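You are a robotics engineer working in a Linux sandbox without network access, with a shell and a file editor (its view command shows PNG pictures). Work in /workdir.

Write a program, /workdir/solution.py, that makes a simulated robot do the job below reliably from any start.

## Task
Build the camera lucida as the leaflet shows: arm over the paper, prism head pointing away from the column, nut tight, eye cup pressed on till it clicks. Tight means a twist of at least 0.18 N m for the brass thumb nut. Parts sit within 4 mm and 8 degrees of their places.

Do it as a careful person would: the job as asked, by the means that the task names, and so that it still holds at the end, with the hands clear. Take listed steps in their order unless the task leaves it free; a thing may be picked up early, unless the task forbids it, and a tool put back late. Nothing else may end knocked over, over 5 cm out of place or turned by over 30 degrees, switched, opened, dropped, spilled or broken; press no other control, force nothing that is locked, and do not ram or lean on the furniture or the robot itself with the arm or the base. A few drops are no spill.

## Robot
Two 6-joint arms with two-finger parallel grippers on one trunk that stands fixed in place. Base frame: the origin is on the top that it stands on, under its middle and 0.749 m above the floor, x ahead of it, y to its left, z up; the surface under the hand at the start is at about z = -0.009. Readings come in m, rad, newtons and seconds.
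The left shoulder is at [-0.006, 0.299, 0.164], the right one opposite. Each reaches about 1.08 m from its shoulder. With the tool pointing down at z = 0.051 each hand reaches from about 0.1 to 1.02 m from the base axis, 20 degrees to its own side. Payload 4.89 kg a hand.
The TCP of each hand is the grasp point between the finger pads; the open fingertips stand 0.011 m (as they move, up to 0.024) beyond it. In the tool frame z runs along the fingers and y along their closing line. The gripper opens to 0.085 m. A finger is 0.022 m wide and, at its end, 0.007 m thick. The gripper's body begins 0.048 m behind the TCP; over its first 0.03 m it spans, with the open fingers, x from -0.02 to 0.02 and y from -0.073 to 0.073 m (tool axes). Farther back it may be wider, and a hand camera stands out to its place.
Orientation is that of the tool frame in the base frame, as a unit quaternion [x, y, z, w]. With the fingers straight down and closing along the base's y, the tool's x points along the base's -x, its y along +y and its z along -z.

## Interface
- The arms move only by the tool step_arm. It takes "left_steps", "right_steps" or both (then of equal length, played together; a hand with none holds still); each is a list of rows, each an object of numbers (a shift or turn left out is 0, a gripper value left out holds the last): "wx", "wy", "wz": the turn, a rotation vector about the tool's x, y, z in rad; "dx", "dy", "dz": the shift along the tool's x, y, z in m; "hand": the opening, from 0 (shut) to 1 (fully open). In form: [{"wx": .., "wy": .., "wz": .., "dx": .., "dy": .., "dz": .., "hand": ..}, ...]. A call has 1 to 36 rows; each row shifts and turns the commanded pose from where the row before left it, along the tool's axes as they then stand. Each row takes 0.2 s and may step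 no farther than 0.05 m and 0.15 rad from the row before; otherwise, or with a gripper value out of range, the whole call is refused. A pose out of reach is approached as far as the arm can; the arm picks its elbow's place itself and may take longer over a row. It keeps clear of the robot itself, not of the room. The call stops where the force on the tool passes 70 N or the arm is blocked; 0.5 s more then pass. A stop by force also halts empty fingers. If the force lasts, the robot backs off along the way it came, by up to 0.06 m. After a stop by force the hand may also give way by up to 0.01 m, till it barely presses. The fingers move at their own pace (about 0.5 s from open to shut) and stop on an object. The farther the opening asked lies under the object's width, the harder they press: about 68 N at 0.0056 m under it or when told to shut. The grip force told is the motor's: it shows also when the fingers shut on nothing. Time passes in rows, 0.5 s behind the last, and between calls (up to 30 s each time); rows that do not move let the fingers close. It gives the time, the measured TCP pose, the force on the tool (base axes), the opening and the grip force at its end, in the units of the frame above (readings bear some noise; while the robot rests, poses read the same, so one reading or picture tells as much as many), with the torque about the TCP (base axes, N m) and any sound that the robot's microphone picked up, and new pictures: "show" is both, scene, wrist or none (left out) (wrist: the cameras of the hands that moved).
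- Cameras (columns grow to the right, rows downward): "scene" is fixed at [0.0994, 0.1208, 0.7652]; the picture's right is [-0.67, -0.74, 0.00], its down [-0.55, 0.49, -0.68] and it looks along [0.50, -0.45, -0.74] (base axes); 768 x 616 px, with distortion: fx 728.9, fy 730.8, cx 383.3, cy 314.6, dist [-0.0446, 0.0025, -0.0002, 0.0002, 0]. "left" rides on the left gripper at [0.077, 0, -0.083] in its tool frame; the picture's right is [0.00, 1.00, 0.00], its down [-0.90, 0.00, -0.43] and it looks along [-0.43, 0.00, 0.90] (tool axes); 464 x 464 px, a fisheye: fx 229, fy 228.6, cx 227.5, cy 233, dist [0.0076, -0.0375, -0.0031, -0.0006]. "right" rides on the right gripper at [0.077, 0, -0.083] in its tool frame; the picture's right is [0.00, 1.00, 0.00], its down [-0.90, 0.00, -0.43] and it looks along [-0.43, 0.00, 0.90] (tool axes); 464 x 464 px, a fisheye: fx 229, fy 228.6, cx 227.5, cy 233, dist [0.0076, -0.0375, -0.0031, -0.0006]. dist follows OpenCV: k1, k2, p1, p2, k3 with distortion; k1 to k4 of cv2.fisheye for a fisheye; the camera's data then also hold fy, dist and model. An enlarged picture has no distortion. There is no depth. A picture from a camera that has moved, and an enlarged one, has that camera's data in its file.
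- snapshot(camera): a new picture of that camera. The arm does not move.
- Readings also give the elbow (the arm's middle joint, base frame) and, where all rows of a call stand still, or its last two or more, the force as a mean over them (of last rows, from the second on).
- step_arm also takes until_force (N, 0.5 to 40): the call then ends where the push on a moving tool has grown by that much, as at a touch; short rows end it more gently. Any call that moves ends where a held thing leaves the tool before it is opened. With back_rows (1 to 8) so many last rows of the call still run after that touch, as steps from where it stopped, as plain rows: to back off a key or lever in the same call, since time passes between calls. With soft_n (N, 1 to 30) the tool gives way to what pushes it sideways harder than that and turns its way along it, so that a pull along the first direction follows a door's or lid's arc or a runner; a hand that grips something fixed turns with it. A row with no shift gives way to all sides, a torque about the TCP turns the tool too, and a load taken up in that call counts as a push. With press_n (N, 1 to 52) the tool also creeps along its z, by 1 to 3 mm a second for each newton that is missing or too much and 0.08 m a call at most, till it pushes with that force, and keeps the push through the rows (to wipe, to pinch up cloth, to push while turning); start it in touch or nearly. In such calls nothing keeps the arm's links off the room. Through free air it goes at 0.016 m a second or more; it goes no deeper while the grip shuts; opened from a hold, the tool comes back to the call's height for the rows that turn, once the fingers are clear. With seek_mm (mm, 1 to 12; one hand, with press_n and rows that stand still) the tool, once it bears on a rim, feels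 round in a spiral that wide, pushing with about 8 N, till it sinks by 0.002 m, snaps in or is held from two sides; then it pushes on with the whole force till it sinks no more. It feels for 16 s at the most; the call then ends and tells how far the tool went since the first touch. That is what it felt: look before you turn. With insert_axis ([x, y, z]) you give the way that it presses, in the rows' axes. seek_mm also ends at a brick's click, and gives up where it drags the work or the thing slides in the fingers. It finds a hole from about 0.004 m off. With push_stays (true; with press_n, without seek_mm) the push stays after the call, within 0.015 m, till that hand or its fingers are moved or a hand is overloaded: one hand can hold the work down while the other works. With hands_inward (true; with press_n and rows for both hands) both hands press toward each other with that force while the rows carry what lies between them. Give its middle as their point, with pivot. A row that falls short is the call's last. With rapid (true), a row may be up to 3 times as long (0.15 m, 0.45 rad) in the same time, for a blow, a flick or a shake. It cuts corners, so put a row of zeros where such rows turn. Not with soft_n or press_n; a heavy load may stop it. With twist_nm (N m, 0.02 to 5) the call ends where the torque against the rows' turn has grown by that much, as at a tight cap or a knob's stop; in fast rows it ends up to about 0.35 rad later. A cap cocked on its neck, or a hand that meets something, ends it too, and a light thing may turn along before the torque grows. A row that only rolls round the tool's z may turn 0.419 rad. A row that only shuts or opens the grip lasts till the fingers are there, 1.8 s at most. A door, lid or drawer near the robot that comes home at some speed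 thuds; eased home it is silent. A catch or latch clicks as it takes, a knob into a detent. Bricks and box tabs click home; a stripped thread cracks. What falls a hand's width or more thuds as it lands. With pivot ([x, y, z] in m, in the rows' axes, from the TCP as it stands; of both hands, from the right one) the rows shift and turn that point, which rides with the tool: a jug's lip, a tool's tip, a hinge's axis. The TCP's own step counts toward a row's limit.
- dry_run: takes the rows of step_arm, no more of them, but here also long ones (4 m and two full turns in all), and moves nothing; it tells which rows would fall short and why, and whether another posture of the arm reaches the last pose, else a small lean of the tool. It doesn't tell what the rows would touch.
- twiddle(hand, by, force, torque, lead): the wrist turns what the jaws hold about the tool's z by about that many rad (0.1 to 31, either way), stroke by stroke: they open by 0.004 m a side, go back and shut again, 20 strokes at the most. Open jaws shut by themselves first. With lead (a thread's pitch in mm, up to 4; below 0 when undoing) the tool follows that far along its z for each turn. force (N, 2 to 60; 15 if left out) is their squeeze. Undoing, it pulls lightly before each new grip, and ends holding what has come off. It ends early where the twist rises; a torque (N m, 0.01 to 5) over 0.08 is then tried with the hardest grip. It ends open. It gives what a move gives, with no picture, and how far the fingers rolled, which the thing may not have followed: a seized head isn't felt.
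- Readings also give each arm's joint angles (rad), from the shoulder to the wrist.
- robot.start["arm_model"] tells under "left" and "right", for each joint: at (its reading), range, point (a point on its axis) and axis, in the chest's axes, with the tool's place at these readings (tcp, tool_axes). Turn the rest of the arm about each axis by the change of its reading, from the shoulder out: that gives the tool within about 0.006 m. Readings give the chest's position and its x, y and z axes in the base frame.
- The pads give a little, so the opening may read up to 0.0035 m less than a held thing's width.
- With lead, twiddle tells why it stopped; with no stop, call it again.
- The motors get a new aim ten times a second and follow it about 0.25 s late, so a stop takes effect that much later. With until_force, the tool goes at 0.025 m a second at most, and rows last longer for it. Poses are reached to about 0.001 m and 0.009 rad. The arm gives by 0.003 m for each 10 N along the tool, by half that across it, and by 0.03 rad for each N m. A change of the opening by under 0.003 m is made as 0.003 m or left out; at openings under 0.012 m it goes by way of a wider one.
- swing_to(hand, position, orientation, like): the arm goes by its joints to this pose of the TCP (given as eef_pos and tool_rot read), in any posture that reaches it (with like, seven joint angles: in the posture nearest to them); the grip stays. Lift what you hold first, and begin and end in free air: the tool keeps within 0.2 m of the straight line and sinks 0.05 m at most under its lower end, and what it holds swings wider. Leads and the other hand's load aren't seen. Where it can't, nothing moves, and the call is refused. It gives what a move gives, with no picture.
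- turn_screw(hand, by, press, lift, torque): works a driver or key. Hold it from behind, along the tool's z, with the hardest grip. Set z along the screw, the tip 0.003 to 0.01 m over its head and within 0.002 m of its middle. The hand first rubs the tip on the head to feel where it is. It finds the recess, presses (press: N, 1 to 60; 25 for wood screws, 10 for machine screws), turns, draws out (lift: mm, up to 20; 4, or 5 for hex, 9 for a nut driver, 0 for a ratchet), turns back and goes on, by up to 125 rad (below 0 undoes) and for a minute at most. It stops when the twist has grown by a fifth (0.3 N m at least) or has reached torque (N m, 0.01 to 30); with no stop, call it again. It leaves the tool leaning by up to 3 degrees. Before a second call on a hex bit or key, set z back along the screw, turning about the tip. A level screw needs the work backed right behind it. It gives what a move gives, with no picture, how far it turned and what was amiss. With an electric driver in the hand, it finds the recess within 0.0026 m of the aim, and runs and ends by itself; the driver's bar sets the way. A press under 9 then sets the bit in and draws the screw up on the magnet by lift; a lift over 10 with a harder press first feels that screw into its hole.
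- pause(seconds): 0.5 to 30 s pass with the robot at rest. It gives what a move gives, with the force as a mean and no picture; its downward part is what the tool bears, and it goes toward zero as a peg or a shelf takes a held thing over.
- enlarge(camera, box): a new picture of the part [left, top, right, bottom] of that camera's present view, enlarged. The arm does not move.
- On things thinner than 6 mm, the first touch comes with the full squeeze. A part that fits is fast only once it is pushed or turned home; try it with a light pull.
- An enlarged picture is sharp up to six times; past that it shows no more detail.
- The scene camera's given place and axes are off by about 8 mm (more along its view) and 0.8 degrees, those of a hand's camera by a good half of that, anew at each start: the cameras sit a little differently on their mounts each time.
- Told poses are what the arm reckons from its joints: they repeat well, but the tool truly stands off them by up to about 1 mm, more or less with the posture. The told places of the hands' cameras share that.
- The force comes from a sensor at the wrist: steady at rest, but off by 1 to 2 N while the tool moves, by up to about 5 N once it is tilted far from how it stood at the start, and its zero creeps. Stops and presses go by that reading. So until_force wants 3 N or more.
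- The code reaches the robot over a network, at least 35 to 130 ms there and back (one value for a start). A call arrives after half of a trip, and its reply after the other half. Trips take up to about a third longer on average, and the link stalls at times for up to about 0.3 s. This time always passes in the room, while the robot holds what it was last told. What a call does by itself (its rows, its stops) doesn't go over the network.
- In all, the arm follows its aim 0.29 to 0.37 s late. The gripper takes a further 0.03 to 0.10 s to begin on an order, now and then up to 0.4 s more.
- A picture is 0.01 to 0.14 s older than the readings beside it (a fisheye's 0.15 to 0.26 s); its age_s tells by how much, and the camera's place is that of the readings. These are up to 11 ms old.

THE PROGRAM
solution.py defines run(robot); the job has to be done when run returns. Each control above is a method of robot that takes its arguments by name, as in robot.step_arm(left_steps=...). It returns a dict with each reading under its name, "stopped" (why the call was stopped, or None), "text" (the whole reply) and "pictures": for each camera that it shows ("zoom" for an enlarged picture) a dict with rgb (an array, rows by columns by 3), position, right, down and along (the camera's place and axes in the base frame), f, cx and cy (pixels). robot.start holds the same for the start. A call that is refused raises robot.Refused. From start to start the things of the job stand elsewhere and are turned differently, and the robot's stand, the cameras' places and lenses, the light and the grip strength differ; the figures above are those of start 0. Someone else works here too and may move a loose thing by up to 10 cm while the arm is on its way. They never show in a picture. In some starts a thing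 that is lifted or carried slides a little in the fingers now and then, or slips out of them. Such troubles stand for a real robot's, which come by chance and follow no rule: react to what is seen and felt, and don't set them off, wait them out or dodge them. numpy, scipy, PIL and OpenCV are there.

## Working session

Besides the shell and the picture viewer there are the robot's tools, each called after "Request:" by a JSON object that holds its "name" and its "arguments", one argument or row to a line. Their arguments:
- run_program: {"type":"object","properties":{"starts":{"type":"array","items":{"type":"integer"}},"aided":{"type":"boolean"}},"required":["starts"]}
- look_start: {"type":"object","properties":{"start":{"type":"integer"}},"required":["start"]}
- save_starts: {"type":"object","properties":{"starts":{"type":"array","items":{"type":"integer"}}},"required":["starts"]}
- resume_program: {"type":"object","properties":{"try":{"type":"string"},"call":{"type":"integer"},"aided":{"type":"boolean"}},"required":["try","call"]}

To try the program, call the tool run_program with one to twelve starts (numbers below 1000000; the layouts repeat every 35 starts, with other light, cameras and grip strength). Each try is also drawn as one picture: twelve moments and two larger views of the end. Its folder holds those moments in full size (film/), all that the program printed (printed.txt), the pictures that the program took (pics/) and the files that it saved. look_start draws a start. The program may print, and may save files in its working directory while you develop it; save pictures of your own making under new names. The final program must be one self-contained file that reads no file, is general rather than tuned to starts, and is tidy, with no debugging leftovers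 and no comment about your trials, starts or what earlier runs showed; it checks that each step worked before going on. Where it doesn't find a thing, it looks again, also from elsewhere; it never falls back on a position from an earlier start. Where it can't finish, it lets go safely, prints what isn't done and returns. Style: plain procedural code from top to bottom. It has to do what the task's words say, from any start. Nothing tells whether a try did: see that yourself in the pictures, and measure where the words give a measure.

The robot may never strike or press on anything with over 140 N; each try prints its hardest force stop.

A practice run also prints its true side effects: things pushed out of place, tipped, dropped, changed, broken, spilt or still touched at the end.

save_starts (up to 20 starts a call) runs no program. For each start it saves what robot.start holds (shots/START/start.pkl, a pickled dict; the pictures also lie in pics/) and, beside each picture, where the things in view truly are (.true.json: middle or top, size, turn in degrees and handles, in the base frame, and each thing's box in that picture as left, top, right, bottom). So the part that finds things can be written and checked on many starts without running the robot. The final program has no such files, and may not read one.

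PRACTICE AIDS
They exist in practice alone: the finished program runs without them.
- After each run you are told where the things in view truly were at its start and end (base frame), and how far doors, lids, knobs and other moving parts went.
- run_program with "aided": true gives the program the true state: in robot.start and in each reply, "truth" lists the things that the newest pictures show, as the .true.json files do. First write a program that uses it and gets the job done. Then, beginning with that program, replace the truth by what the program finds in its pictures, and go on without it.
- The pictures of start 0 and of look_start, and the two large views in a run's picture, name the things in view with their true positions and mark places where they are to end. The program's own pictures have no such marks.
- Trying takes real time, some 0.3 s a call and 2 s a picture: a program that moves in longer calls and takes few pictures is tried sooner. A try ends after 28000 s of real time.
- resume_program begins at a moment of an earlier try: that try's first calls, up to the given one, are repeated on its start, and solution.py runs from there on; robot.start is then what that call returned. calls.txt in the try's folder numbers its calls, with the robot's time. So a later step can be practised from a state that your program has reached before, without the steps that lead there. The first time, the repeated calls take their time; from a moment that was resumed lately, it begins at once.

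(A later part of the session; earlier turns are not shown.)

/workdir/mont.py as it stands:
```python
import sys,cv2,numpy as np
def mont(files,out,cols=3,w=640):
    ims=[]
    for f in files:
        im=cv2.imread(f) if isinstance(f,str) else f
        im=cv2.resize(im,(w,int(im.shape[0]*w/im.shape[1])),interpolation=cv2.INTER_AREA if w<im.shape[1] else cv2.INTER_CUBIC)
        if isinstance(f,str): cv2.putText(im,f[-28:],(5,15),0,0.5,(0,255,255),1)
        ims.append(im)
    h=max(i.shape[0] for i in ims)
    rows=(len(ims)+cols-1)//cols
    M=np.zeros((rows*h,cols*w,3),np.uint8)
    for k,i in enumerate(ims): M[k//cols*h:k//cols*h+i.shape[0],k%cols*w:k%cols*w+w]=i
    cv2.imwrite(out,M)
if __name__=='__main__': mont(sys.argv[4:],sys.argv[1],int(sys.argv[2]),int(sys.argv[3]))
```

```bash
cd /workdir && W=170 ./lg 019_start5 "FAILED|plan|hunt|examine arm|down|dry" 75; echo; W=200 ./lg 019_start6 "FAILED|plan|hunt|examine arm|recognise" 16
```

```text
c58 t100 plan column depth 31.82 width 22.46 tool <663.84 -481.36 112.92|0.0 -0.0 157.5>v roll 0.07 
c73 t130 down -0.23 <-0.08 -0.06 -0.23|0.0 0.1 0.2> [-0.90 -0.80 1.30] 
c103 t195 examine arm 0.81 <583.53 -339.36 -8.18|-0.7 -0.1 12.5> change <-0.58 -0.64 0.24|-0.8 -0.0 0.2>  #26
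c106 t195 plan arm depth 28.54 width 24.33 tool <619.71 -331.31 20.25|-13.9 -3.1 -167.5>v roll -0.26 
c116 t220 FAILED arm it slipped out of the fingers <603.50 -348.30 198.70|-9.3 -2.3 162.6>v 
c134 t247 examine arm 0.30 <559.03 -457.89 120.41|3.0 3.9 175.4> change <-7.00 0.50 1.84|-2.6 -4.1 1.4>  #30
c149 t285 hunt arm [584.24 -363.86 -7.09] 0.80 <577.31 -357.98 4.51|42.2 -47.8 42.2>v  #33
c159 t330 examine arm 0.77 <577.89 -357.96 4.71|42.3 -47.7 42.3>v change <0.44 0.21 0.37|0.1 0.1 -0.5>  #34
c177 t361 plan arm depth 0 width 14.04 tool <610.26 -338.08 20.38|-22.0 -19.7 -137.6>v roll -0.62 
c190 t394 FAILED arm the arm was stopped (stopped in row 3 (right hand): the arm was blocked (forearm on something outside); the commanded pose is now the measured one) <
c215 t441 down 7.73 <0.40 7.73 -0.20|0.1 0.1 -0.4> [0.60 1.00 -2.00] 
c227 t468 examine arm 0.75 <544.13 -314.61 4.39|0.1 -89.1 0.1> change <-1.90 -0.68 -0.21|0.1 0.9 0.3>  #48
c229 t468 plan arm depth 0 width 14.04 tool <581.44 -321.35 20.77|-29.7 -0.8 179.6>v roll -0.04 
c243 t492 down 8.24 <0.01 8.24 -0.21|-0.2 0.2 0.1> [-0.40 0.60 -1.10] 
c255 t519 examine arm 0.82 <543.70 -314.71 3.79|-0.5 -89.2 -0.5> change <-2.34 -1.28 -0.11|-0.5 0.6 0.5>  #54
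c257 t519 plan arm depth 0 width 14.04 tool <580.73 -321.85 20.05|-29.5 -0.3 179.2>v roll -0.03 
c271 t544 down 8.47 <0.24 8.47 -0.21|0.2 -0.2 -0.3> [0.40 0.50 -0.30] 
c283 t572 examine arm 0.80 <543.44 -314.19 4.08|-0.0 -89.1 -0.0> change <-2.59 -0.99 -0.64|-0.0 0.9 0.3>  #60
c285 t572 plan arm depth 0 width 14.04 tool <580.70 -320.97 20.47|-29.7 -0.8 179.5>v roll -0.04 
c299 t597 down 8.03 <0.45 8.03 -0.12|-0.0 0.2 0.1> [-1.40 0.20 -1.30] 
c311 t623 examine arm 0.77 <545.07 -314.82 4.43|-0.1 -89.2 -0.1> change <-0.96 -0.64 -0.00|-0.1 0.8 0.1>  #66
c313 t623 plan arm depth 0 width 14.04 tool <582.50 -321.64 20.84|-29.9 -0.7 179.5>v roll -0.04 
c327 t648 down 9.39 <0.06 9.39 0.02|0.2 0.3 -0.5> [-0.60 0.00 -0.80] 
c330 t654 FAILED arm it did not go into place <589.60 -321.60 87.30|-19.2 -0.1 -179.5>v 
c342 t680 examine arm 0.77 <542.98 -314.83 4.29|0.2 -89.2 0.2> change <-3.05 -0.78 0.00|0.2 0.7 0.3>  #72
c344 t680 plan arm depth 0 width 14.04 tool <580.29 -321.49 20.63|-29.7 -0.7 179.8>v roll -0.04 
c358 t704 down 8.13 <0.08 8.13 -0.65|-0.2 0.2 -0.4> [-0.30 0.10 -0.30] 
c370 t731 examine arm 0.78 <545.65 -314.51 3.98|-0.2 -89.1 -0.1> change <-0.38 -1.09 -0.31|-0.2 0.8 0.5>  #78
c372 t731 plan arm depth 0 width 14.04 tool <582.78 -321.39 20.32|-29.5 -0.7 179.4>v roll -0.03 
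c386 t756 down 7.88 <0.55 7.88 0.01|-0.0 -0.2 -0.1> [0.10 -0.50 -0.90] 
c398 t782 examine arm 0.83 <544.12 -314.51 3.88|0.0 -89.7 0.0> change <-1.91 -1.19 -0.31|0.0 0.3 0.7>  #84
c400 t782 plan arm depth 0 width 14.04 tool <581.02 -321.45 19.97|-29.3 -0.2 179.8>v roll -0.04 
c407 t801 FAILED arm it slipped out of the fingers <580.90 -321.50 68.50|-29.7 -0.1 179.7>v 
c419 t827 examine arm 0.79 <544.14 -313.81 3.68|-0.0 -89.4 -0.0> change <0.02 -0.20 -0.70|-0.0 0.4 -0.1>  #87
c421 t827 plan arm depth 0 width 14.04 tool <581.17 -320.68 19.92|-29.4 -0.5 179.6>v roll -0.04 
c433 t858 FAILED arm the arm was stopped (stopped in row 3 (right hand): the arm was blocked (forearm on something outside); the commanded pose is now the measured one) <
c458 t905 down 7.60 <2.59 7.60 -0.18|-0.1 0.0 2.2> [-0.10 0.20 -1.30] 
c470 t932 examine arm 0.78 <546.29 -314.99 4.22|-0.4 -89.0 -0.4> change <0.26 -0.86 0.17|-0.4 0.9 0.2>  #98
c472 t932 plan arm depth 0 width 14.04 tool <583.58 -322.04 20.62|-29.8 -0.6 179.1>v roll -0.03 
c486 t956 down 8.09 <-0.61 8.09 -0.08|0.3 -0.0 -0.5> [-0.50 -0.20 -1.00] 
c498 t983 examine arm 0.75 <542.65 -314.63 4.58|-0.1 -89.2 -0.1> change <-3.38 -0.50 -0.19|-0.1 0.8 0.3>  #104
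c500 t983 plan arm depth 0 width 14.04 tool <579.94 -321.51 20.95|-29.7 -0.6 179.4>v roll -0.04 
c507 t1001 FAILED arm it slipped out of the fingers <579.90 -321.20 66.30|-29.7 -0.5 179.2>v 
c519 t1027 examine arm 0.36 <534.32 -317.57 5.59|-2.7 -87.3 -2.7>v change <-8.32 1.01 2.97|-2.6 -1.1 -0.4>  #107
c535 t1066 hunt arm [544.85 -319.26 -7.09] 0.79 <538.60 -308.11 3.97|-10.3 -79.6 -10.3>  #108
c545 t1112 examine arm 0.79 <538.48 -308.41 4.14|-10.3 -79.7 -10.3>v change <-0.06 0.16 0.32|0.0 -1.1 0.5>  #109
c563 t1143 plan arm depth 0 width 14.04 tool <573.46 -322.09 20.19|-28.6 5.5 170.0>v roll 0.07 
c578 t1171 down 7.23 <0.02 7.23 0.10|0.2 -0.1 -0.7> [-0.10 0.80 -1.80] 
c590 t1197 examine arm 0.85 <545.16 -314.55 3.71|-0.4 -89.1 -0.4> change <-0.87 -1.37 -0.28|-0.4 0.9 0.6>  #118
c592 t1197 plan arm depth 0 width 14.04 tool <582.14 -321.57 20.02|-29.4 -0.6 179.1>v roll -0.03 
c606 t1222 down 7.63 <-0.08 7.63 -0.23|-0.1 0.0 -0.1> [0.00 0.50 -1.10] 
c618 t1249 examine arm 0.83 <545.26 -314.50 3.49|-0.7 -89.0 -0.7> change <-0.77 -1.58 -0.33|-0.7 0.7 0.7>  #124
c620 t1249 plan arm depth 0 width 14.04 tool <582.14 -321.76 19.73|-29.3 -0.3 178.9>v roll -0.03 
c634 t1274 down 8.36 <0.54 8.36 -0.01|0.2 0.1 -0.5> [0.20 0.40 -1.20] 
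c646 t1300 examine arm 0.75 <545.54 -314.84 3.94|-0.3 -89.2 -0.3> change <-0.49 -1.14 0.02|-0.3 0.7 0.4>  #130
c648 t1300 plan arm depth 0 width 14.04 tool <582.65 -321.87 20.24|-29.6 -0.5 179.2>v roll -0.03 
c662 t1326 down 7.29 <0.25 7.29 -0.21|0.0 -0.2 0.1> [1.10 -0.30 -1.70] 
c674 t1353 examine arm 0.79 <543.88 -314.99 4.16|-0.2 -89.5 -0.2>v change <-2.15 -0.91 0.16|-0.2 -0.4 0.8>  #136
c676 t1353 plan arm depth 0 width 14.04 tool <580.71 -322.23 20.19|-29.2 0.5 -179.9>v roll -0.05 
c690 t1378 down 9.11 <0.72 9.11 -0.04|0.3 0.0 0.2> [0.50 -0.30 -0.90] 
c693 t1384 FAILED arm it did not go into place <590.00 -321.70 86.90|-18.6 -0.1 -179.9>v 
c705 t1410 examine arm 0.81 <543.59 -315.31 4.18|0.2 -89.1 0.2> change <-2.45 -0.89 0.48|0.2 0.9 0.4>  #142
c707 t1410 plan arm depth 0 width 14.04 tool <580.81 -321.92 20.55|-29.6 -0.9 179.7>v roll -0.04 
c721 t1435 down 8.51 <0.22 8.51 -0.07|0.3 0.1 -0.2> [0.00 -0.90 -1.00] 
c733 t1461 examine arm 0.79 <545.44 -314.47 4.59|-0.1 -89.4 -0.1> change <-0.59 -0.49 -0.35|-0.1 0.6 0.2>  #148
c735 t1461 plan arm depth 0 width 14.04 tool <582.75 -321.36 20.89|-29.8 -0.5 179.6>v roll -0.04 
c745 t1484 FAILED arm it slipped out of the fingers <573.70 -320.80 106.00|35.7 -0.1 179.7>v 
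c757 t1510 examine arm 0.10 <545.64 -316.41 2.45|0.3 -88.4 0.3> change <0.19 -2.16 1.91|0.4 1.0 -2.7>  #152
c773 t1549 hunt arm [636.25 -270.85 -7.09] 0.80 <592.18 -253.64 4.37|-11.5 -78.5 -11.5>  #153
c783 t1593 examine arm 0.73 <591.99 -253.35 3.54|-11.6 -78.3 -11.6> change <-0.25 -0.83 -0.24|-0.1 0.7 0.4>  #154
c800 t1623 plan arm depth 0 width 14.04 tool <626.87 -267.38 19.93|-28.8 4.7 167.8>v roll 0.18 
c815 t1650 down 7.53 <0.05 7.53 -0.39|0.3 0.0 -0.3> [0.50 -0.10 -0.20] 
c827 t1677 examine arm 0.79 <543.44 -314.49 4.37|-0.0 -89.2 -0.0> change <-2.59 -0.70 -0.33|-0.0 0.8 0.4>  #163
c829 t1677 plan arm depth 0 width 14.04 tool <580.66 -321.29 20.73|-29.6 -0.7 179.5>v roll -0.04 
c843 t1702 down 8.59 <0.16 8.59 -0.16|-0.2 -0.1 -0.2> [1.00 -0.90 -1.00] 

c60 t105 plan column depth 32.07 width 22.64 tool <546.37 -398.73 115.93|0.4 0.2 -163.0>v roll -0.53 
c107 t202 examine arm 0.76 <684.99 -354.23 -5.06|0.4 0.4 131.4> change <-0.06 0.93 0.52|0.1 -0.5 -0.6>  #26
c109 t202 plan arm depth 28.77 width 24.52 tool <663.95 -330.00 20.94|-0.4 -0.4 131.4>v roll 0.78 
c116 t216 FAILED arm it slipped out of the fingers <664.10 -330.00 69.00|-0.6 -0.5 131.3>v 
c129 t245 examine arm 0.53 <685.58 -357.38 -6.01|0.3 -0.4 132.8> change <-2.75 1.64 -0.96|-0.5 0.6 1.4>  #29
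c145 t283 recognise 0.35 [0.53 0.52 0.47 0.43 0.46 0.39] [0.79 0.79 0.60 0.60 0.85 0.55 0.74 0.79] 
c145 t283 hunt arm [660.32 -326.05 -4.79] 0.85 <690.13 -353.05 8.32|-1.3 -1.6 137.7>v  #30
c155 t327 examine arm 0.75 <690.14 -353.13 8.28|-0.3 -0.2 137.7>v change <-0.06 -0.05 0.04|0.2 1.8 -0.0>  #31
c173 t357 plan arm depth 0 width 24.52 tool <660.10 -325.76 16.11|21.5 -19.8 137.9>v roll 0.75 
c202 t420 examine arm 0.53 <654.53 -316.01 7.29|28.5 -61.5 -39.3>v change <-1.12 0.41 2.36|-0.1 1.5 -0.0>  #40
c217 t457 recognise 0.35 [0.23 0.23 0.22 0.22 0.22 0.21] [0.31 0.33 0.32 0.26 0.30 0.23 0.22 0.30] 
c217 t457 recognise 0.20 [0.31 0.30 0.28 0.28 0.29 0.29] [0.30 0.28 0.31 0.27 0.28 0.29 0.32 0.33] 
c217 t457 recognise 0.10 [0.34 0.34 0.35 0.33 0.32 0.32] [0.39 0.35 0.29 0.39 0.30 0.34 0.33 0.31] 
c217 t457 recognise 0 [0.34 0.34 0.35 0.35 0.34 0.34] [0.34 0.34 0.32 0.45 0.32 0.33 0.30 0.27] 
c217 t457 hunt arm [676.29 -334.72 -4.79] 0.45 <690.69 -406.28 -3.44|-79.1 2.5 87.5>  #41
c227 t512 recognise 0.35 [0.16 0.16 0.16 0.16 0.15 0.15] [0.23 0.21 0.21 0.22 0.17 0.20 0.20 0.21] 
```

View /workdir/runs/019_start5/film.png

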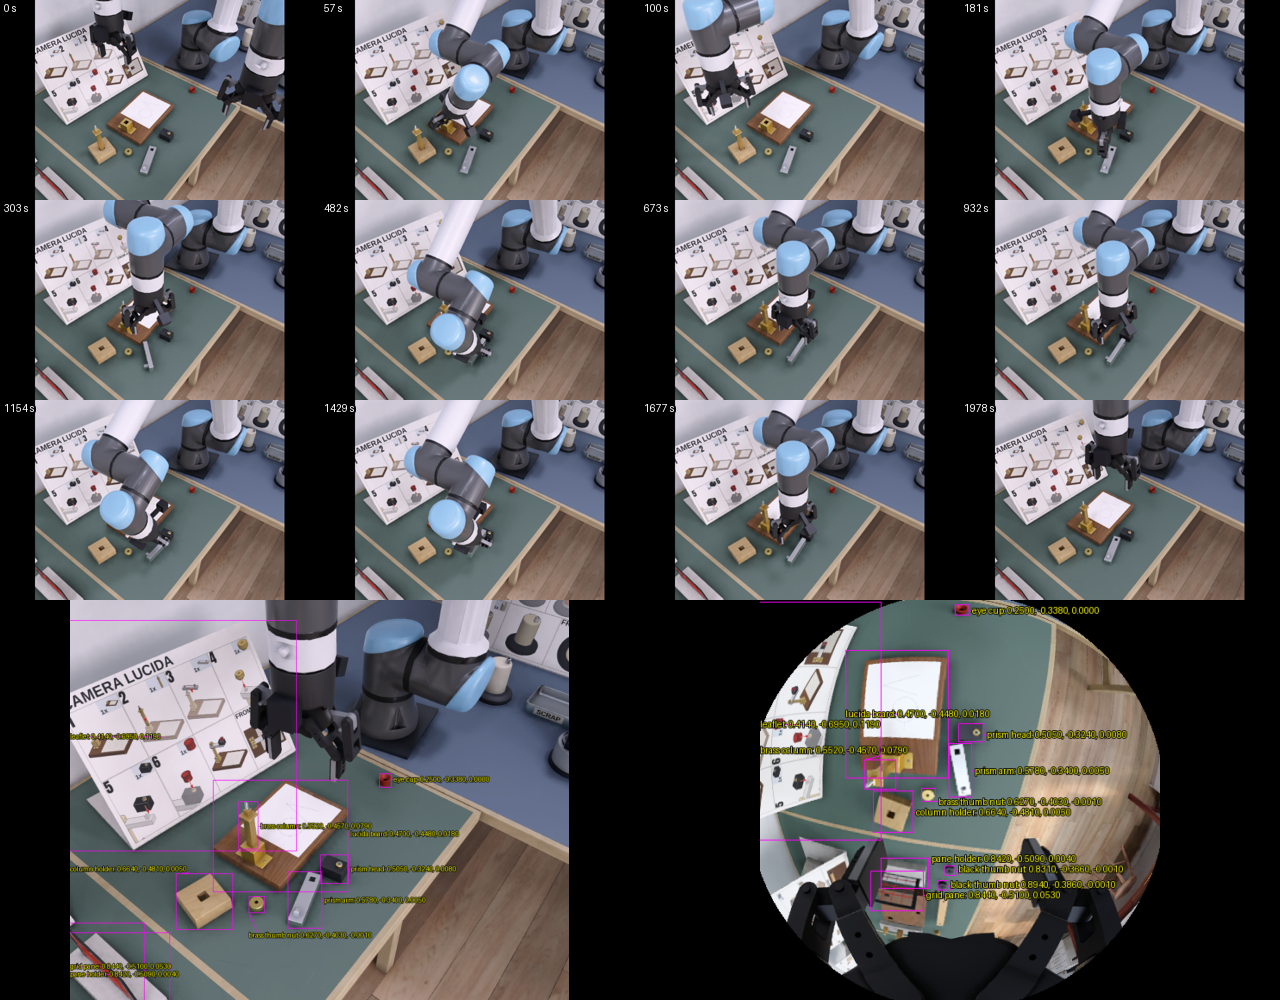

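```bash
cd /workdir && grep -B4 -A4 "FAILED arm the arm was stopped" runs/019_start5/log.txt | cut -c1-330 | head -24; python3 mont.py /tmp/m.jpg 1 1500 runs/019_start6/o040.jpg runs/019_start6/o041.jpg; python3 - <<'EOF'
import pickle
s=pickle.load(open('/workdir/shots/0/start.pkl','rb'))
for k,v in s['arm_model']['right'].items(): print(k,v)
EOF
```

```text
c184 t382 hold arm 0.82 0.82 opening 14.10 change <-0.02 0.10 -1.78|2.0 0.0 0.1>  #39
c186 t384 hold arm 0.82 0.82 opening 14.10 change <0.07 0.06 -0.97|1.0 0.0 0.1>  #40
c189 t391 hold arm 0.87 0.74 opening 14.10 change <-2.36 0.16 4.61|8.6 0.0 0.3>  #41
c190 t394   ! {'stopped': 'stopped in row 3 (right hand): the arm was blocked (forearm on something outside); the commanded pose is now the measured one', 'hardest press of base, trunk or arm so far': '83 N', 'stops so far': 1} 
c190 t394 FAILED arm the arm was stopped (stopped in row 3 (right hand): the arm was blocked (forearm on something outside); the commanded pose is now the measured one) <567.40 -321.20 73.60|67.8 0.1 -178.0>v 
c190 t394 MARK failed 
c192 t398   ! {'hardest press of base, trunk or arm so far': '83 N', 'stops so far': 1} 
c193 t398 hold arm 0.86 0.86 opening 14.10 change <-0.29 0.03 1.12|0.0 -0.0 -0.0>  #42
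c194 t404   ! {'hardest press of base, trunk or arm so far': '83 N', 'stops so far': 1} 
--
c429 t847 hold arm 0.79 0.72 opening 14.10 change <4.32 0.04 1.51|-0.6 -0.0 -0.1>  #90
c431 t855   ! {'hardest press of base, trunk or arm so far': '83 N', 'stops so far': 1} 
c432 t855 hold arm 0.82 0.40 opening 14.10 change <-6.39 0.00 0.10|8.1 -0.1 -0.4>  #91
c433 t858   ! {'stopped': 'stopped in row 3 (right hand): the arm was blocked (forearm on something outside); the commanded pose is now the measured one', 'hardest press of base, trunk or arm so far': '83 N', 'stops so far': 2} 
c433 t858 FAILED arm the arm was stopped (stopped in row 3 (right hand): the arm was blocked (forearm on something outside); the commanded pose is now the measured one) <568.90 -321.90 83.10|70.2 -0.2 178.4>v 
c433 t858 MARK failed 
c435 t861   ! {'hardest press of base, trunk or arm so far': '83 N', 'stops so far': 2} 
c436 t861 hold arm 0.84 0.84 opening 14.10 change <-2.14 -0.02 0.52|-1.1 -0.0 -0.2>  #92
c437 t868   ! {'hardest press of base, trunk or arm so far': '83 N', 'stops so far': 2} 
at [-0.56008, -0.02077, 0.0, 1.66278, 1.6434, 1.57115, -0.56025]
range [[-2.96706, 2.96706], [-1.65806, 1.95477], [0.0, 0.0], [0.03491, 2.86234], [-1.15192, 4.76475], [-2.96706, 2.96706], [-3.05433, 3.05433]]
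point [[0.06, -0.42, 0.0], [0.1333, -0.3031, 0.0], [0.1333, -0.3031, 0.0], [0.0562, -0.4094, 0.4249], [0.3875, -0.6171, 0.3971], [0.455, -0.5095, 0.3971], [0.5398, -0.5627, 0.2972]]
axis [[0.0, 0.0, 1.0], [0.5312, 0.8473, 0.0], [0.0, 0.0, 0.0], [0.5312, 0.8473, 0.0], [-0.5312, -0.8473, 0.0], [-0.8473, 0.5312, -0.0014], [0.001, -0.0011, -1.0]]
slides [False, False, False, False, False, False, False]
tcp [0.5399, -0.5628, 0.1552]
tool_axes [[-1.0, -0.0003, -0.001], [-0.0003, 1.0, -0.0011], [0.001, -0.0011, -1.0]]
```

View /tmp/m.jpg

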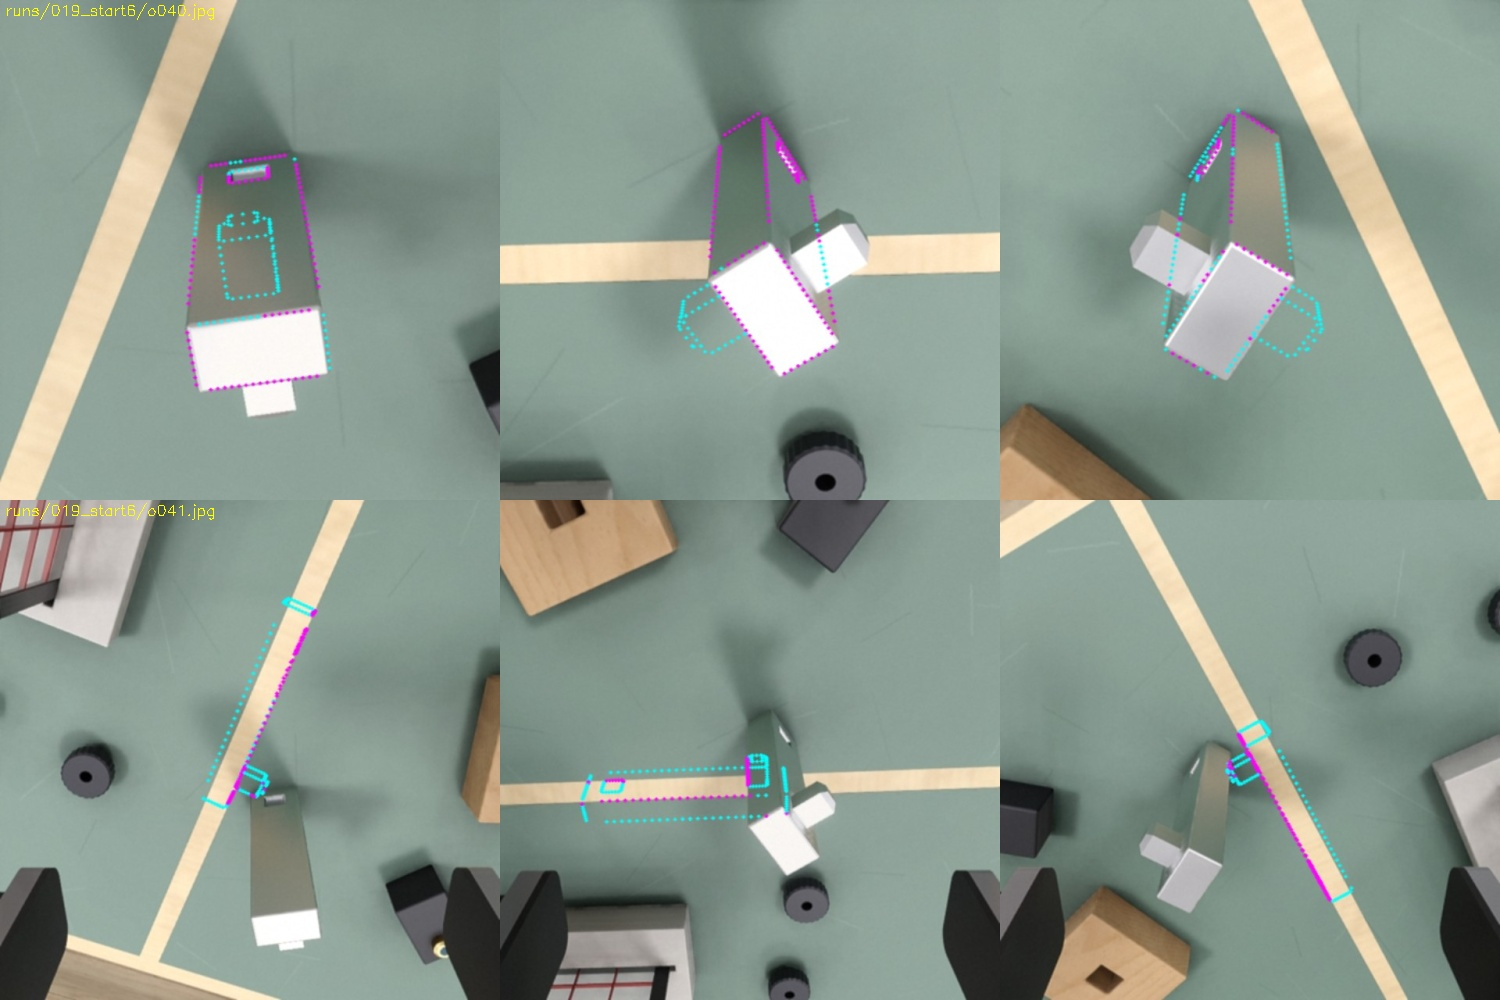

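```bash
cd /workdir && for s in 7 9 11; do echo == $s; W=150 ./lg 019_start$s "FAILED|plan|hunt|down|seek" 40; done; echo; for s in 3 4 7 9 10 11; do W=400 ./lg 019_start$s "press|twiddle|heard" | sed -E "s/'mean force[^]]*\], //; s/'wrist_torque[^]]*\], //; s/'gripper_width[^,]*, //; s/the twist at the wrist rose to the //" | cut -c1-170 | tail -4; done
```

```text
== 7
c78 t118 plan column depth 33.59 width 23.71 tool <774.00 -230.52 120.61|0.2 0.1 -167.5>v roll -0.14 
c93 t148 down -0.19 <0.35 0.98 -0.19|-0.1 -0.1 0.1> [0.10 -0.60 0.40] 
c126 t214 plan arm depth 30.13 width 25.69 tool <779.62 -97.39 21.78|0.2 -0.1 -96.8>v roll -1.20 
c142 t249 down 0.30 <-0.02 -0.27 0.30|0.0 -0.2 -0.3> [0.60 0.20 0.30] 
c178 t315 plan nut depth 15.31 width 25.69 tool <552.33 -163.45 22.92|0.1 0.1 -166.4>v roll -0.00 
c193 t345 down 6.84 <-0.07 0.06 6.84|0.5 0.3 -0.1> [0.30 -1.20 0.30] 
c262 t628 plan head depth 13.83 width 29.64 tool <314.54 -166.38 26.25|0.4 0.3 -151.1>v roll -0.10 
c269 t646 FAILED head it slipped out of the fingers <314.20 -166.00 71.90|0.1 0.4 -151.2>v 
c283 t672 plan head depth 13.83 width 29.64 tool <315.81 -165.70 26.55|0.2 0.1 -152.2>v roll -0.08 
c299 t707 down 12.08 <-0.15 -0.06 12.08|-0.5 -0.0 0.0> [0.20 -0.70 0.30] 
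c300 t709 seek {} 0.66 <0.38 0.01 0.66|-0.1 -0.1 0.0> {'contact_force': [-5.7, -2.0, 10.1], 'mean force': [-3.71, -1.2, 6.21], 'wrist_torque': [0.2, 0
c341 t785 plan cup depth 6.92 width 25.69 tool <630.37 -151.70 21.82|0.2 0.2 -165.9>v roll -0.02 
c356 t814 down 0.74 <0.17 0.44 0.73|0.1 0.2 -0.4> [0.00 -0.40 1.00] 
== 9
c60 t111 plan column depth 31.25 width 22.06 tool <553.57 -614.51 111.29|-0.2 0.4 103.4>v roll 0.70 
c75 t142 down -1.21 <-0.04 -0.08 -1.21|0.0 -0.3 0.0> [0.10 -0.50 0.40] 
c108 t208 plan arm depth 28.03 width 23.90 tool <647.53 -354.23 18.63|-0.4 -0.2 167.5>v roll 0.10 
c124 t245 down 12.74 <0.85 -0.11 12.74|-0.2 0.2 0.3> [-0.10 -0.10 0.60] 
c125 t248 seek {} 12.35 <0.91 -0.41 12.35|0.4 0.3 0.2> {'contact_force': [-0.6, 0.6, 9.2], 'mean force': [-0.43, 0.59, 8.64], 'wrist_torque': [0.17, 0
c126 t254 seek {'seek_mm': 3} -2.29 <0.34 -0.98 -2.29|-3.4 0.2 -0.2> {'stopped': 'stopped in row 10 (right hand): it sank and bears again, or is held 
c163 t329 plan nut depth 14.25 width 23.90 tool <444.06 -382.54 19.18|0.2 0.3 154.5>v roll 0.18 
c178 t358 down 6.42 <0.15 0.15 6.42|-0.1 -0.0 0.2> [-0.30 0.10 0.60] 
c251 t659 plan head depth 12.87 width 40.44 tool <206.12 -442.84 20.23|-28.7 -8.6 -162.0>v roll -0.73 
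c267 t695 down 0.22 <0.57 -0.29 0.23|0.2 0.4 0.1> [1.30 -0.90 -0.40] 
c306 t759 plan cup depth 6.43 width 23.90 tool <518.28 -387.56 18.32|-0.1 0.0 177.4>v roll -0.18 
c313 t783 FAILED cup it slipped out of the fingers <518.60 -387.10 63.00|-0.3 0.0 177.4>v 
c341 t848 hunt cup [547.56 -379.43 -6.99] 0.98 <547.83 -378.84 -7.41|-0.1 -0.2 -1.1>  #67
c378 t909 plan cup depth 6.43 width 23.90 tool <547.61 -378.80 18.56|-0.2 0.0 163.1>v roll 0.10 
c386 t937 FAILED cup it slipped out of the fingers <547.90 -378.60 63.50|-0.5 0.1 163.2>v 
c400 t964 plan cup depth 6.43 width 23.90 tool <547.16 -378.15 18.60|-0.0 -0.1 168.8>v roll 0.00 
c410 t994 FAILED cup it slipped out of the fingers <392.60 -527.40 209.40|-0.2 0.0 162.1>v 
== 11
c66 t109 plan column depth 31.53 width 22.26 tool <698.49 -237.82 116.22|-0.1 0.0 -148.4>v roll -0.48 
c82 t140 down -0.43 <0.27 0.10 -0.43|-0.1 -0.0 -0.0> [0.30 0.50 0.60] 
c115 t204 plan arm depth 28.29 width 24.11 tool <647.03 -124.66 22.70|0.1 -0.2 -109.9>v roll -0.96 
c131 t239 down -0.34 <-0.47 0.06 -0.34|0.3 0.1 -0.1> [-0.10 0.00 0.90] 
c166 t302 plan nut depth 14.38 width 24.11 tool <804.55 -289.93 23.50|-0.4 0.4 -170.9>v roll -0.17 
c176 t323 FAILED nut it slipped out of the fingers <804.50 -289.70 197.40|-0.2 0.4 -170.8>v 
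c190 t349 plan nut depth 14.38 width 24.11 tool <808.45 -282.33 23.31|-0.5 -0.1 -170.9>v roll -0.15 
c205 t380 down 5.78 <0.10 0.79 5.78|0.2 -0.0 -0.2> [0.10 0.20 1.20] 
c293 t691 plan head depth 12.98 width 27.82 tool <552.24 -175.52 26.77|-0.3 -0.3 68.2>v roll 2.17 
c309 t720 down -0.78 <-0.47 -0.07 -0.78|0.5 0.0 -0.0> [0.60 0.40 0.80] 
c348 t785 plan cup depth 6.49 width 24.11 tool <480.30 -161.78 23.13|0.1 -0.1 -171.9>v roll 0.14 
c355 t802 FAILED cup it slipped out of the fingers <480.40 -162.20 71.30|0.5 -0.2 -171.9>v 
c369 t828 plan cup depth 6.49 width 24.11 tool <482.37 -163.52 22.61|-0.2 0.2 -175.3>v roll 0.19 
c384 t856 down 0.62 <0.33 0.03 0.62|-0.1 -0.0 -0.3> [0.30 0.10 0.70] 

c382 t828 press 30 {'contact_force': [3.1, 0.6, 28.5], 'grip_force': 42.7} <2.14 0.14 23.88|2.8 -0.4 165.6>v 
c383 t831 press 40 {'contact_force': [4.1, 1.0, 40.3], 'grip_force': 43.4} <3.88 -0.09 22.73|3.2 -0.3 165.5>v 
c384 t833   ! {'heard': 'snap'} 
c384 t833 press 48 {'contact_force': [6.0, 1.3, 49.0], 'grip_force': 43.5, 'heard': 'snap'} <6.12 -0.45 20.90|3.4 -0.6 165.5>v 
c227 t553 twiddle {'stopped': 'torque asked for', 'contact_force': [-0.4, 0.2, -0.1], 'grip_force': 0.0, 'fingers rolled': 5.445, 'strokes': 4} <0.04 0.79 28.26|0.4 0.6 1
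c393 t837 press 10 {'contact_force': [0.4, -0.9, 11.0], 'grip_force': 39.8} <0.52 0.09 25.18|2.0 0.5 -170.8>v 
c394 t839   ! {'heard': 'snap'} 
c394 t839 press 20 {'contact_force': [2.4, -1.8, 20.5], 'grip_force': 39.7, 'heard': 'snap'} <1.17 0.24 23.69|2.1 0.6 -170.8>v 
c222 t557 twiddle {'stopped': 'torque asked for', 'contact_force': [-0.4, -1.0, -0.1], 'grip_force': 0.1, 'fingers rolled': 8.465, 'strokes': 5} <-1.64 0.24 27.73|1.1 0.3
c381 t860 press 10 {'contact_force': [-2.7, -2.0, 9.3], 'grip_force': 28.3} <-0.02 -0.04 27.55|1.7 0.6 -15.0>v 
c382 t862   ! {'heard': 'snap'} 
c382 t862 press 20 {'contact_force': [-7.2, -2.5, 19.7], 'grip_force': 27.7, 'heard': 'snap'} <0.60 0.23 26.37|1.6 0.8 -15.0>v 
c316 t788   ! {'heard': 'thud'} 
c389 t943   ! {'heard': 'thud'} 
c435 t1039   ! {'heard': 'snap'} 
c435 t1039 press 10 {'contact_force': [1.4, -0.4, 9.6], 'grip_force': 19.8, 'heard': 'snap'} <1.31 -1.16 26.49|0.9 0.5 153.9>v 
c256 t587 twiddle {'stopped': 'torque asked for', 'contact_force': [-1.0, -0.7, -0.1], 'grip_force': 0.1, 'fingers rolled': 2.967, 'strokes': 3} <-0.15 1.81 25.03|-0.2 -0
c394 t848 press 10 {'contact_force': [-1.4, -1.8, 9.8], 'grip_force': 42.7} <-0.84 -0.71 25.80|1.9 0.8 -91.6>v 
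c395 t851   ! {'heard': 'snap'} 
c395 t851 press 20 {'contact_force': [-1.7, -5.1, 20.3], 'grip_force': 43.0, 'heard': 'snap'} <0.74 -0.42 23.76|1.9 1.0 -91.6>v 
c409 t901 press 10 {'contact_force': [-3.4, -0.4, 10.0], 'grip_force': 31.3} <-0.52 -0.47 26.29|1.4 1.2 -7.2>v 
c410 t903 press 20 {'contact_force': [-6.6, -0.7, 19.3], 'grip_force': 30.8} <0.21 -0.35 25.41|1.4 1.2 -7.2>v 
c411 t905   ! {'heard': 'snap'} 
c411 t905 press 30 {'contact_force': [-9.1, -1.2, 29.7], 'grip_force': 32.0, 'heard': 'snap'} <1.84 0.28 23.65|1.0 1.0 -7.2>v 
```

```bash
cd /workdir && export OMP_NUM_THREADS=1 OPENBLAS_NUM_THREADS=1; (for k in column arm nut; do echo $k; python3 dims.py $k '019*' | sed -n '1p;$p'; done) > /tmp/a.txt & (for k in head cup; do echo $k; python3 dims.py $k '019*' | sed -n '1p;$p'; done) > /tmp/b.txt; wait; cat /tmp/a.txt /tmp/b.txt; for k in board column arm nut head cup; do echo $k examine: $(grep -h "examine $k" runs/019*/log.txt | awk '{print $5}' | sort -n | awk '{a[NR]=$1} END{for(i=1;i<=8;i++) printf "%s ",a[i]; print "med",a[int(NR/2)],NR}') hold: $(grep -h "hold $k" runs/019*/log.txt | awk '{print $5}' | sort -n | awk '{a[NR]=$1} END{for(i=1;i<=4;i++) printf "%s ",a[i]; print "med",a[int(NR/2)],NR}'); done
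```

```text
column
0 45 q 0.746 med 0.425 [7.04, 1.5, 11.94, 107.73, 111.43, 5.03, 124.72, 3.01, 2.03, 141.93]
5 45 q 0.757 med 0.407 [7.03, 1.5, 11.86, 107.73, 111.5, 5.02, 124.71, 3.01, 2.02, 141.87]
arm
0 57 q 0.765 med 0.459 [-13.88, 93.19, 12.9, 0.21, 14.46, 5.37, 78.41, 5.03, 26.84, 2.86, 29.01]
5 57 q 0.867 med 0.375 [-13.68, 92.94, 12.79, 0.06, 14.66, 5.47, 78.21, 5.02, 26.82, 2.86, 28.98]
nut
0 26 q 0.785 med 0.646 [8.22, -0.01, 5.95, 13.06, 15.0, 12.08, 16.07, 3.34]
5 26 q 0.790 med 0.603 [8.23, -0.02, 6.02, 13.07, 15.0, 12.06, 16.01, 3.34]
head
0 26 q 0.750 med 0.663 [21.87, 14.8, 0.13, 27.07, 10.02, 6.01, 33.53, 4.71, 34.99, 3.09]
5 26 q 0.769 med 0.659 [21.82, 14.8, 0.2, 27.07, 10.05, 6.0, 33.47, 4.7, 34.97, 3.07]
cup
0 21 q 0.840 med 0.582 [11.52, 0.01, 11.78, 13.08, 17.02, 11.19]
5 21 q 0.842 med 0.551 [11.55, 0.03, 11.78, 13.05, 16.99, 11.17]
board examine: 0.20 0.35 0.70 0.71 0.72 0.77 0.79 0.80 med 0.92 55 hold: med 0
column examine: 0.63 0.66 0.67 0.68 0.74 0.75 0.75 0.76 med 0.84 45 hold: 0.82 0.86 0.86 0.87 med 0.91 32
arm examine: 0.10 0.19 0.30 0.33 0.33 0.36 0.53 0.53 med 0.77 65 hold: 0.64 0.70 0.72 0.78 med 0.91 114
nut examine: 0.65 0.68 0.68 0.70 0.73 0.75 0.75 0.75 med 0.82 26 hold: 0.65 0.81 0.82 0.84 med 0.91 26
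head examine: 0.63 0.68 0.70 0.70 0.70 0.71 0.73 0.73 med 0.76 26 hold: 0.80 0.82 0.82 0.83 med 0.92 25
cup examine: 0.10 0.65 0.67 0.75 0.78 0.79 0.79 0.79 med 0.89 22 hold: 0.84 0.89 0.90 0.90 med 0.92 25
```

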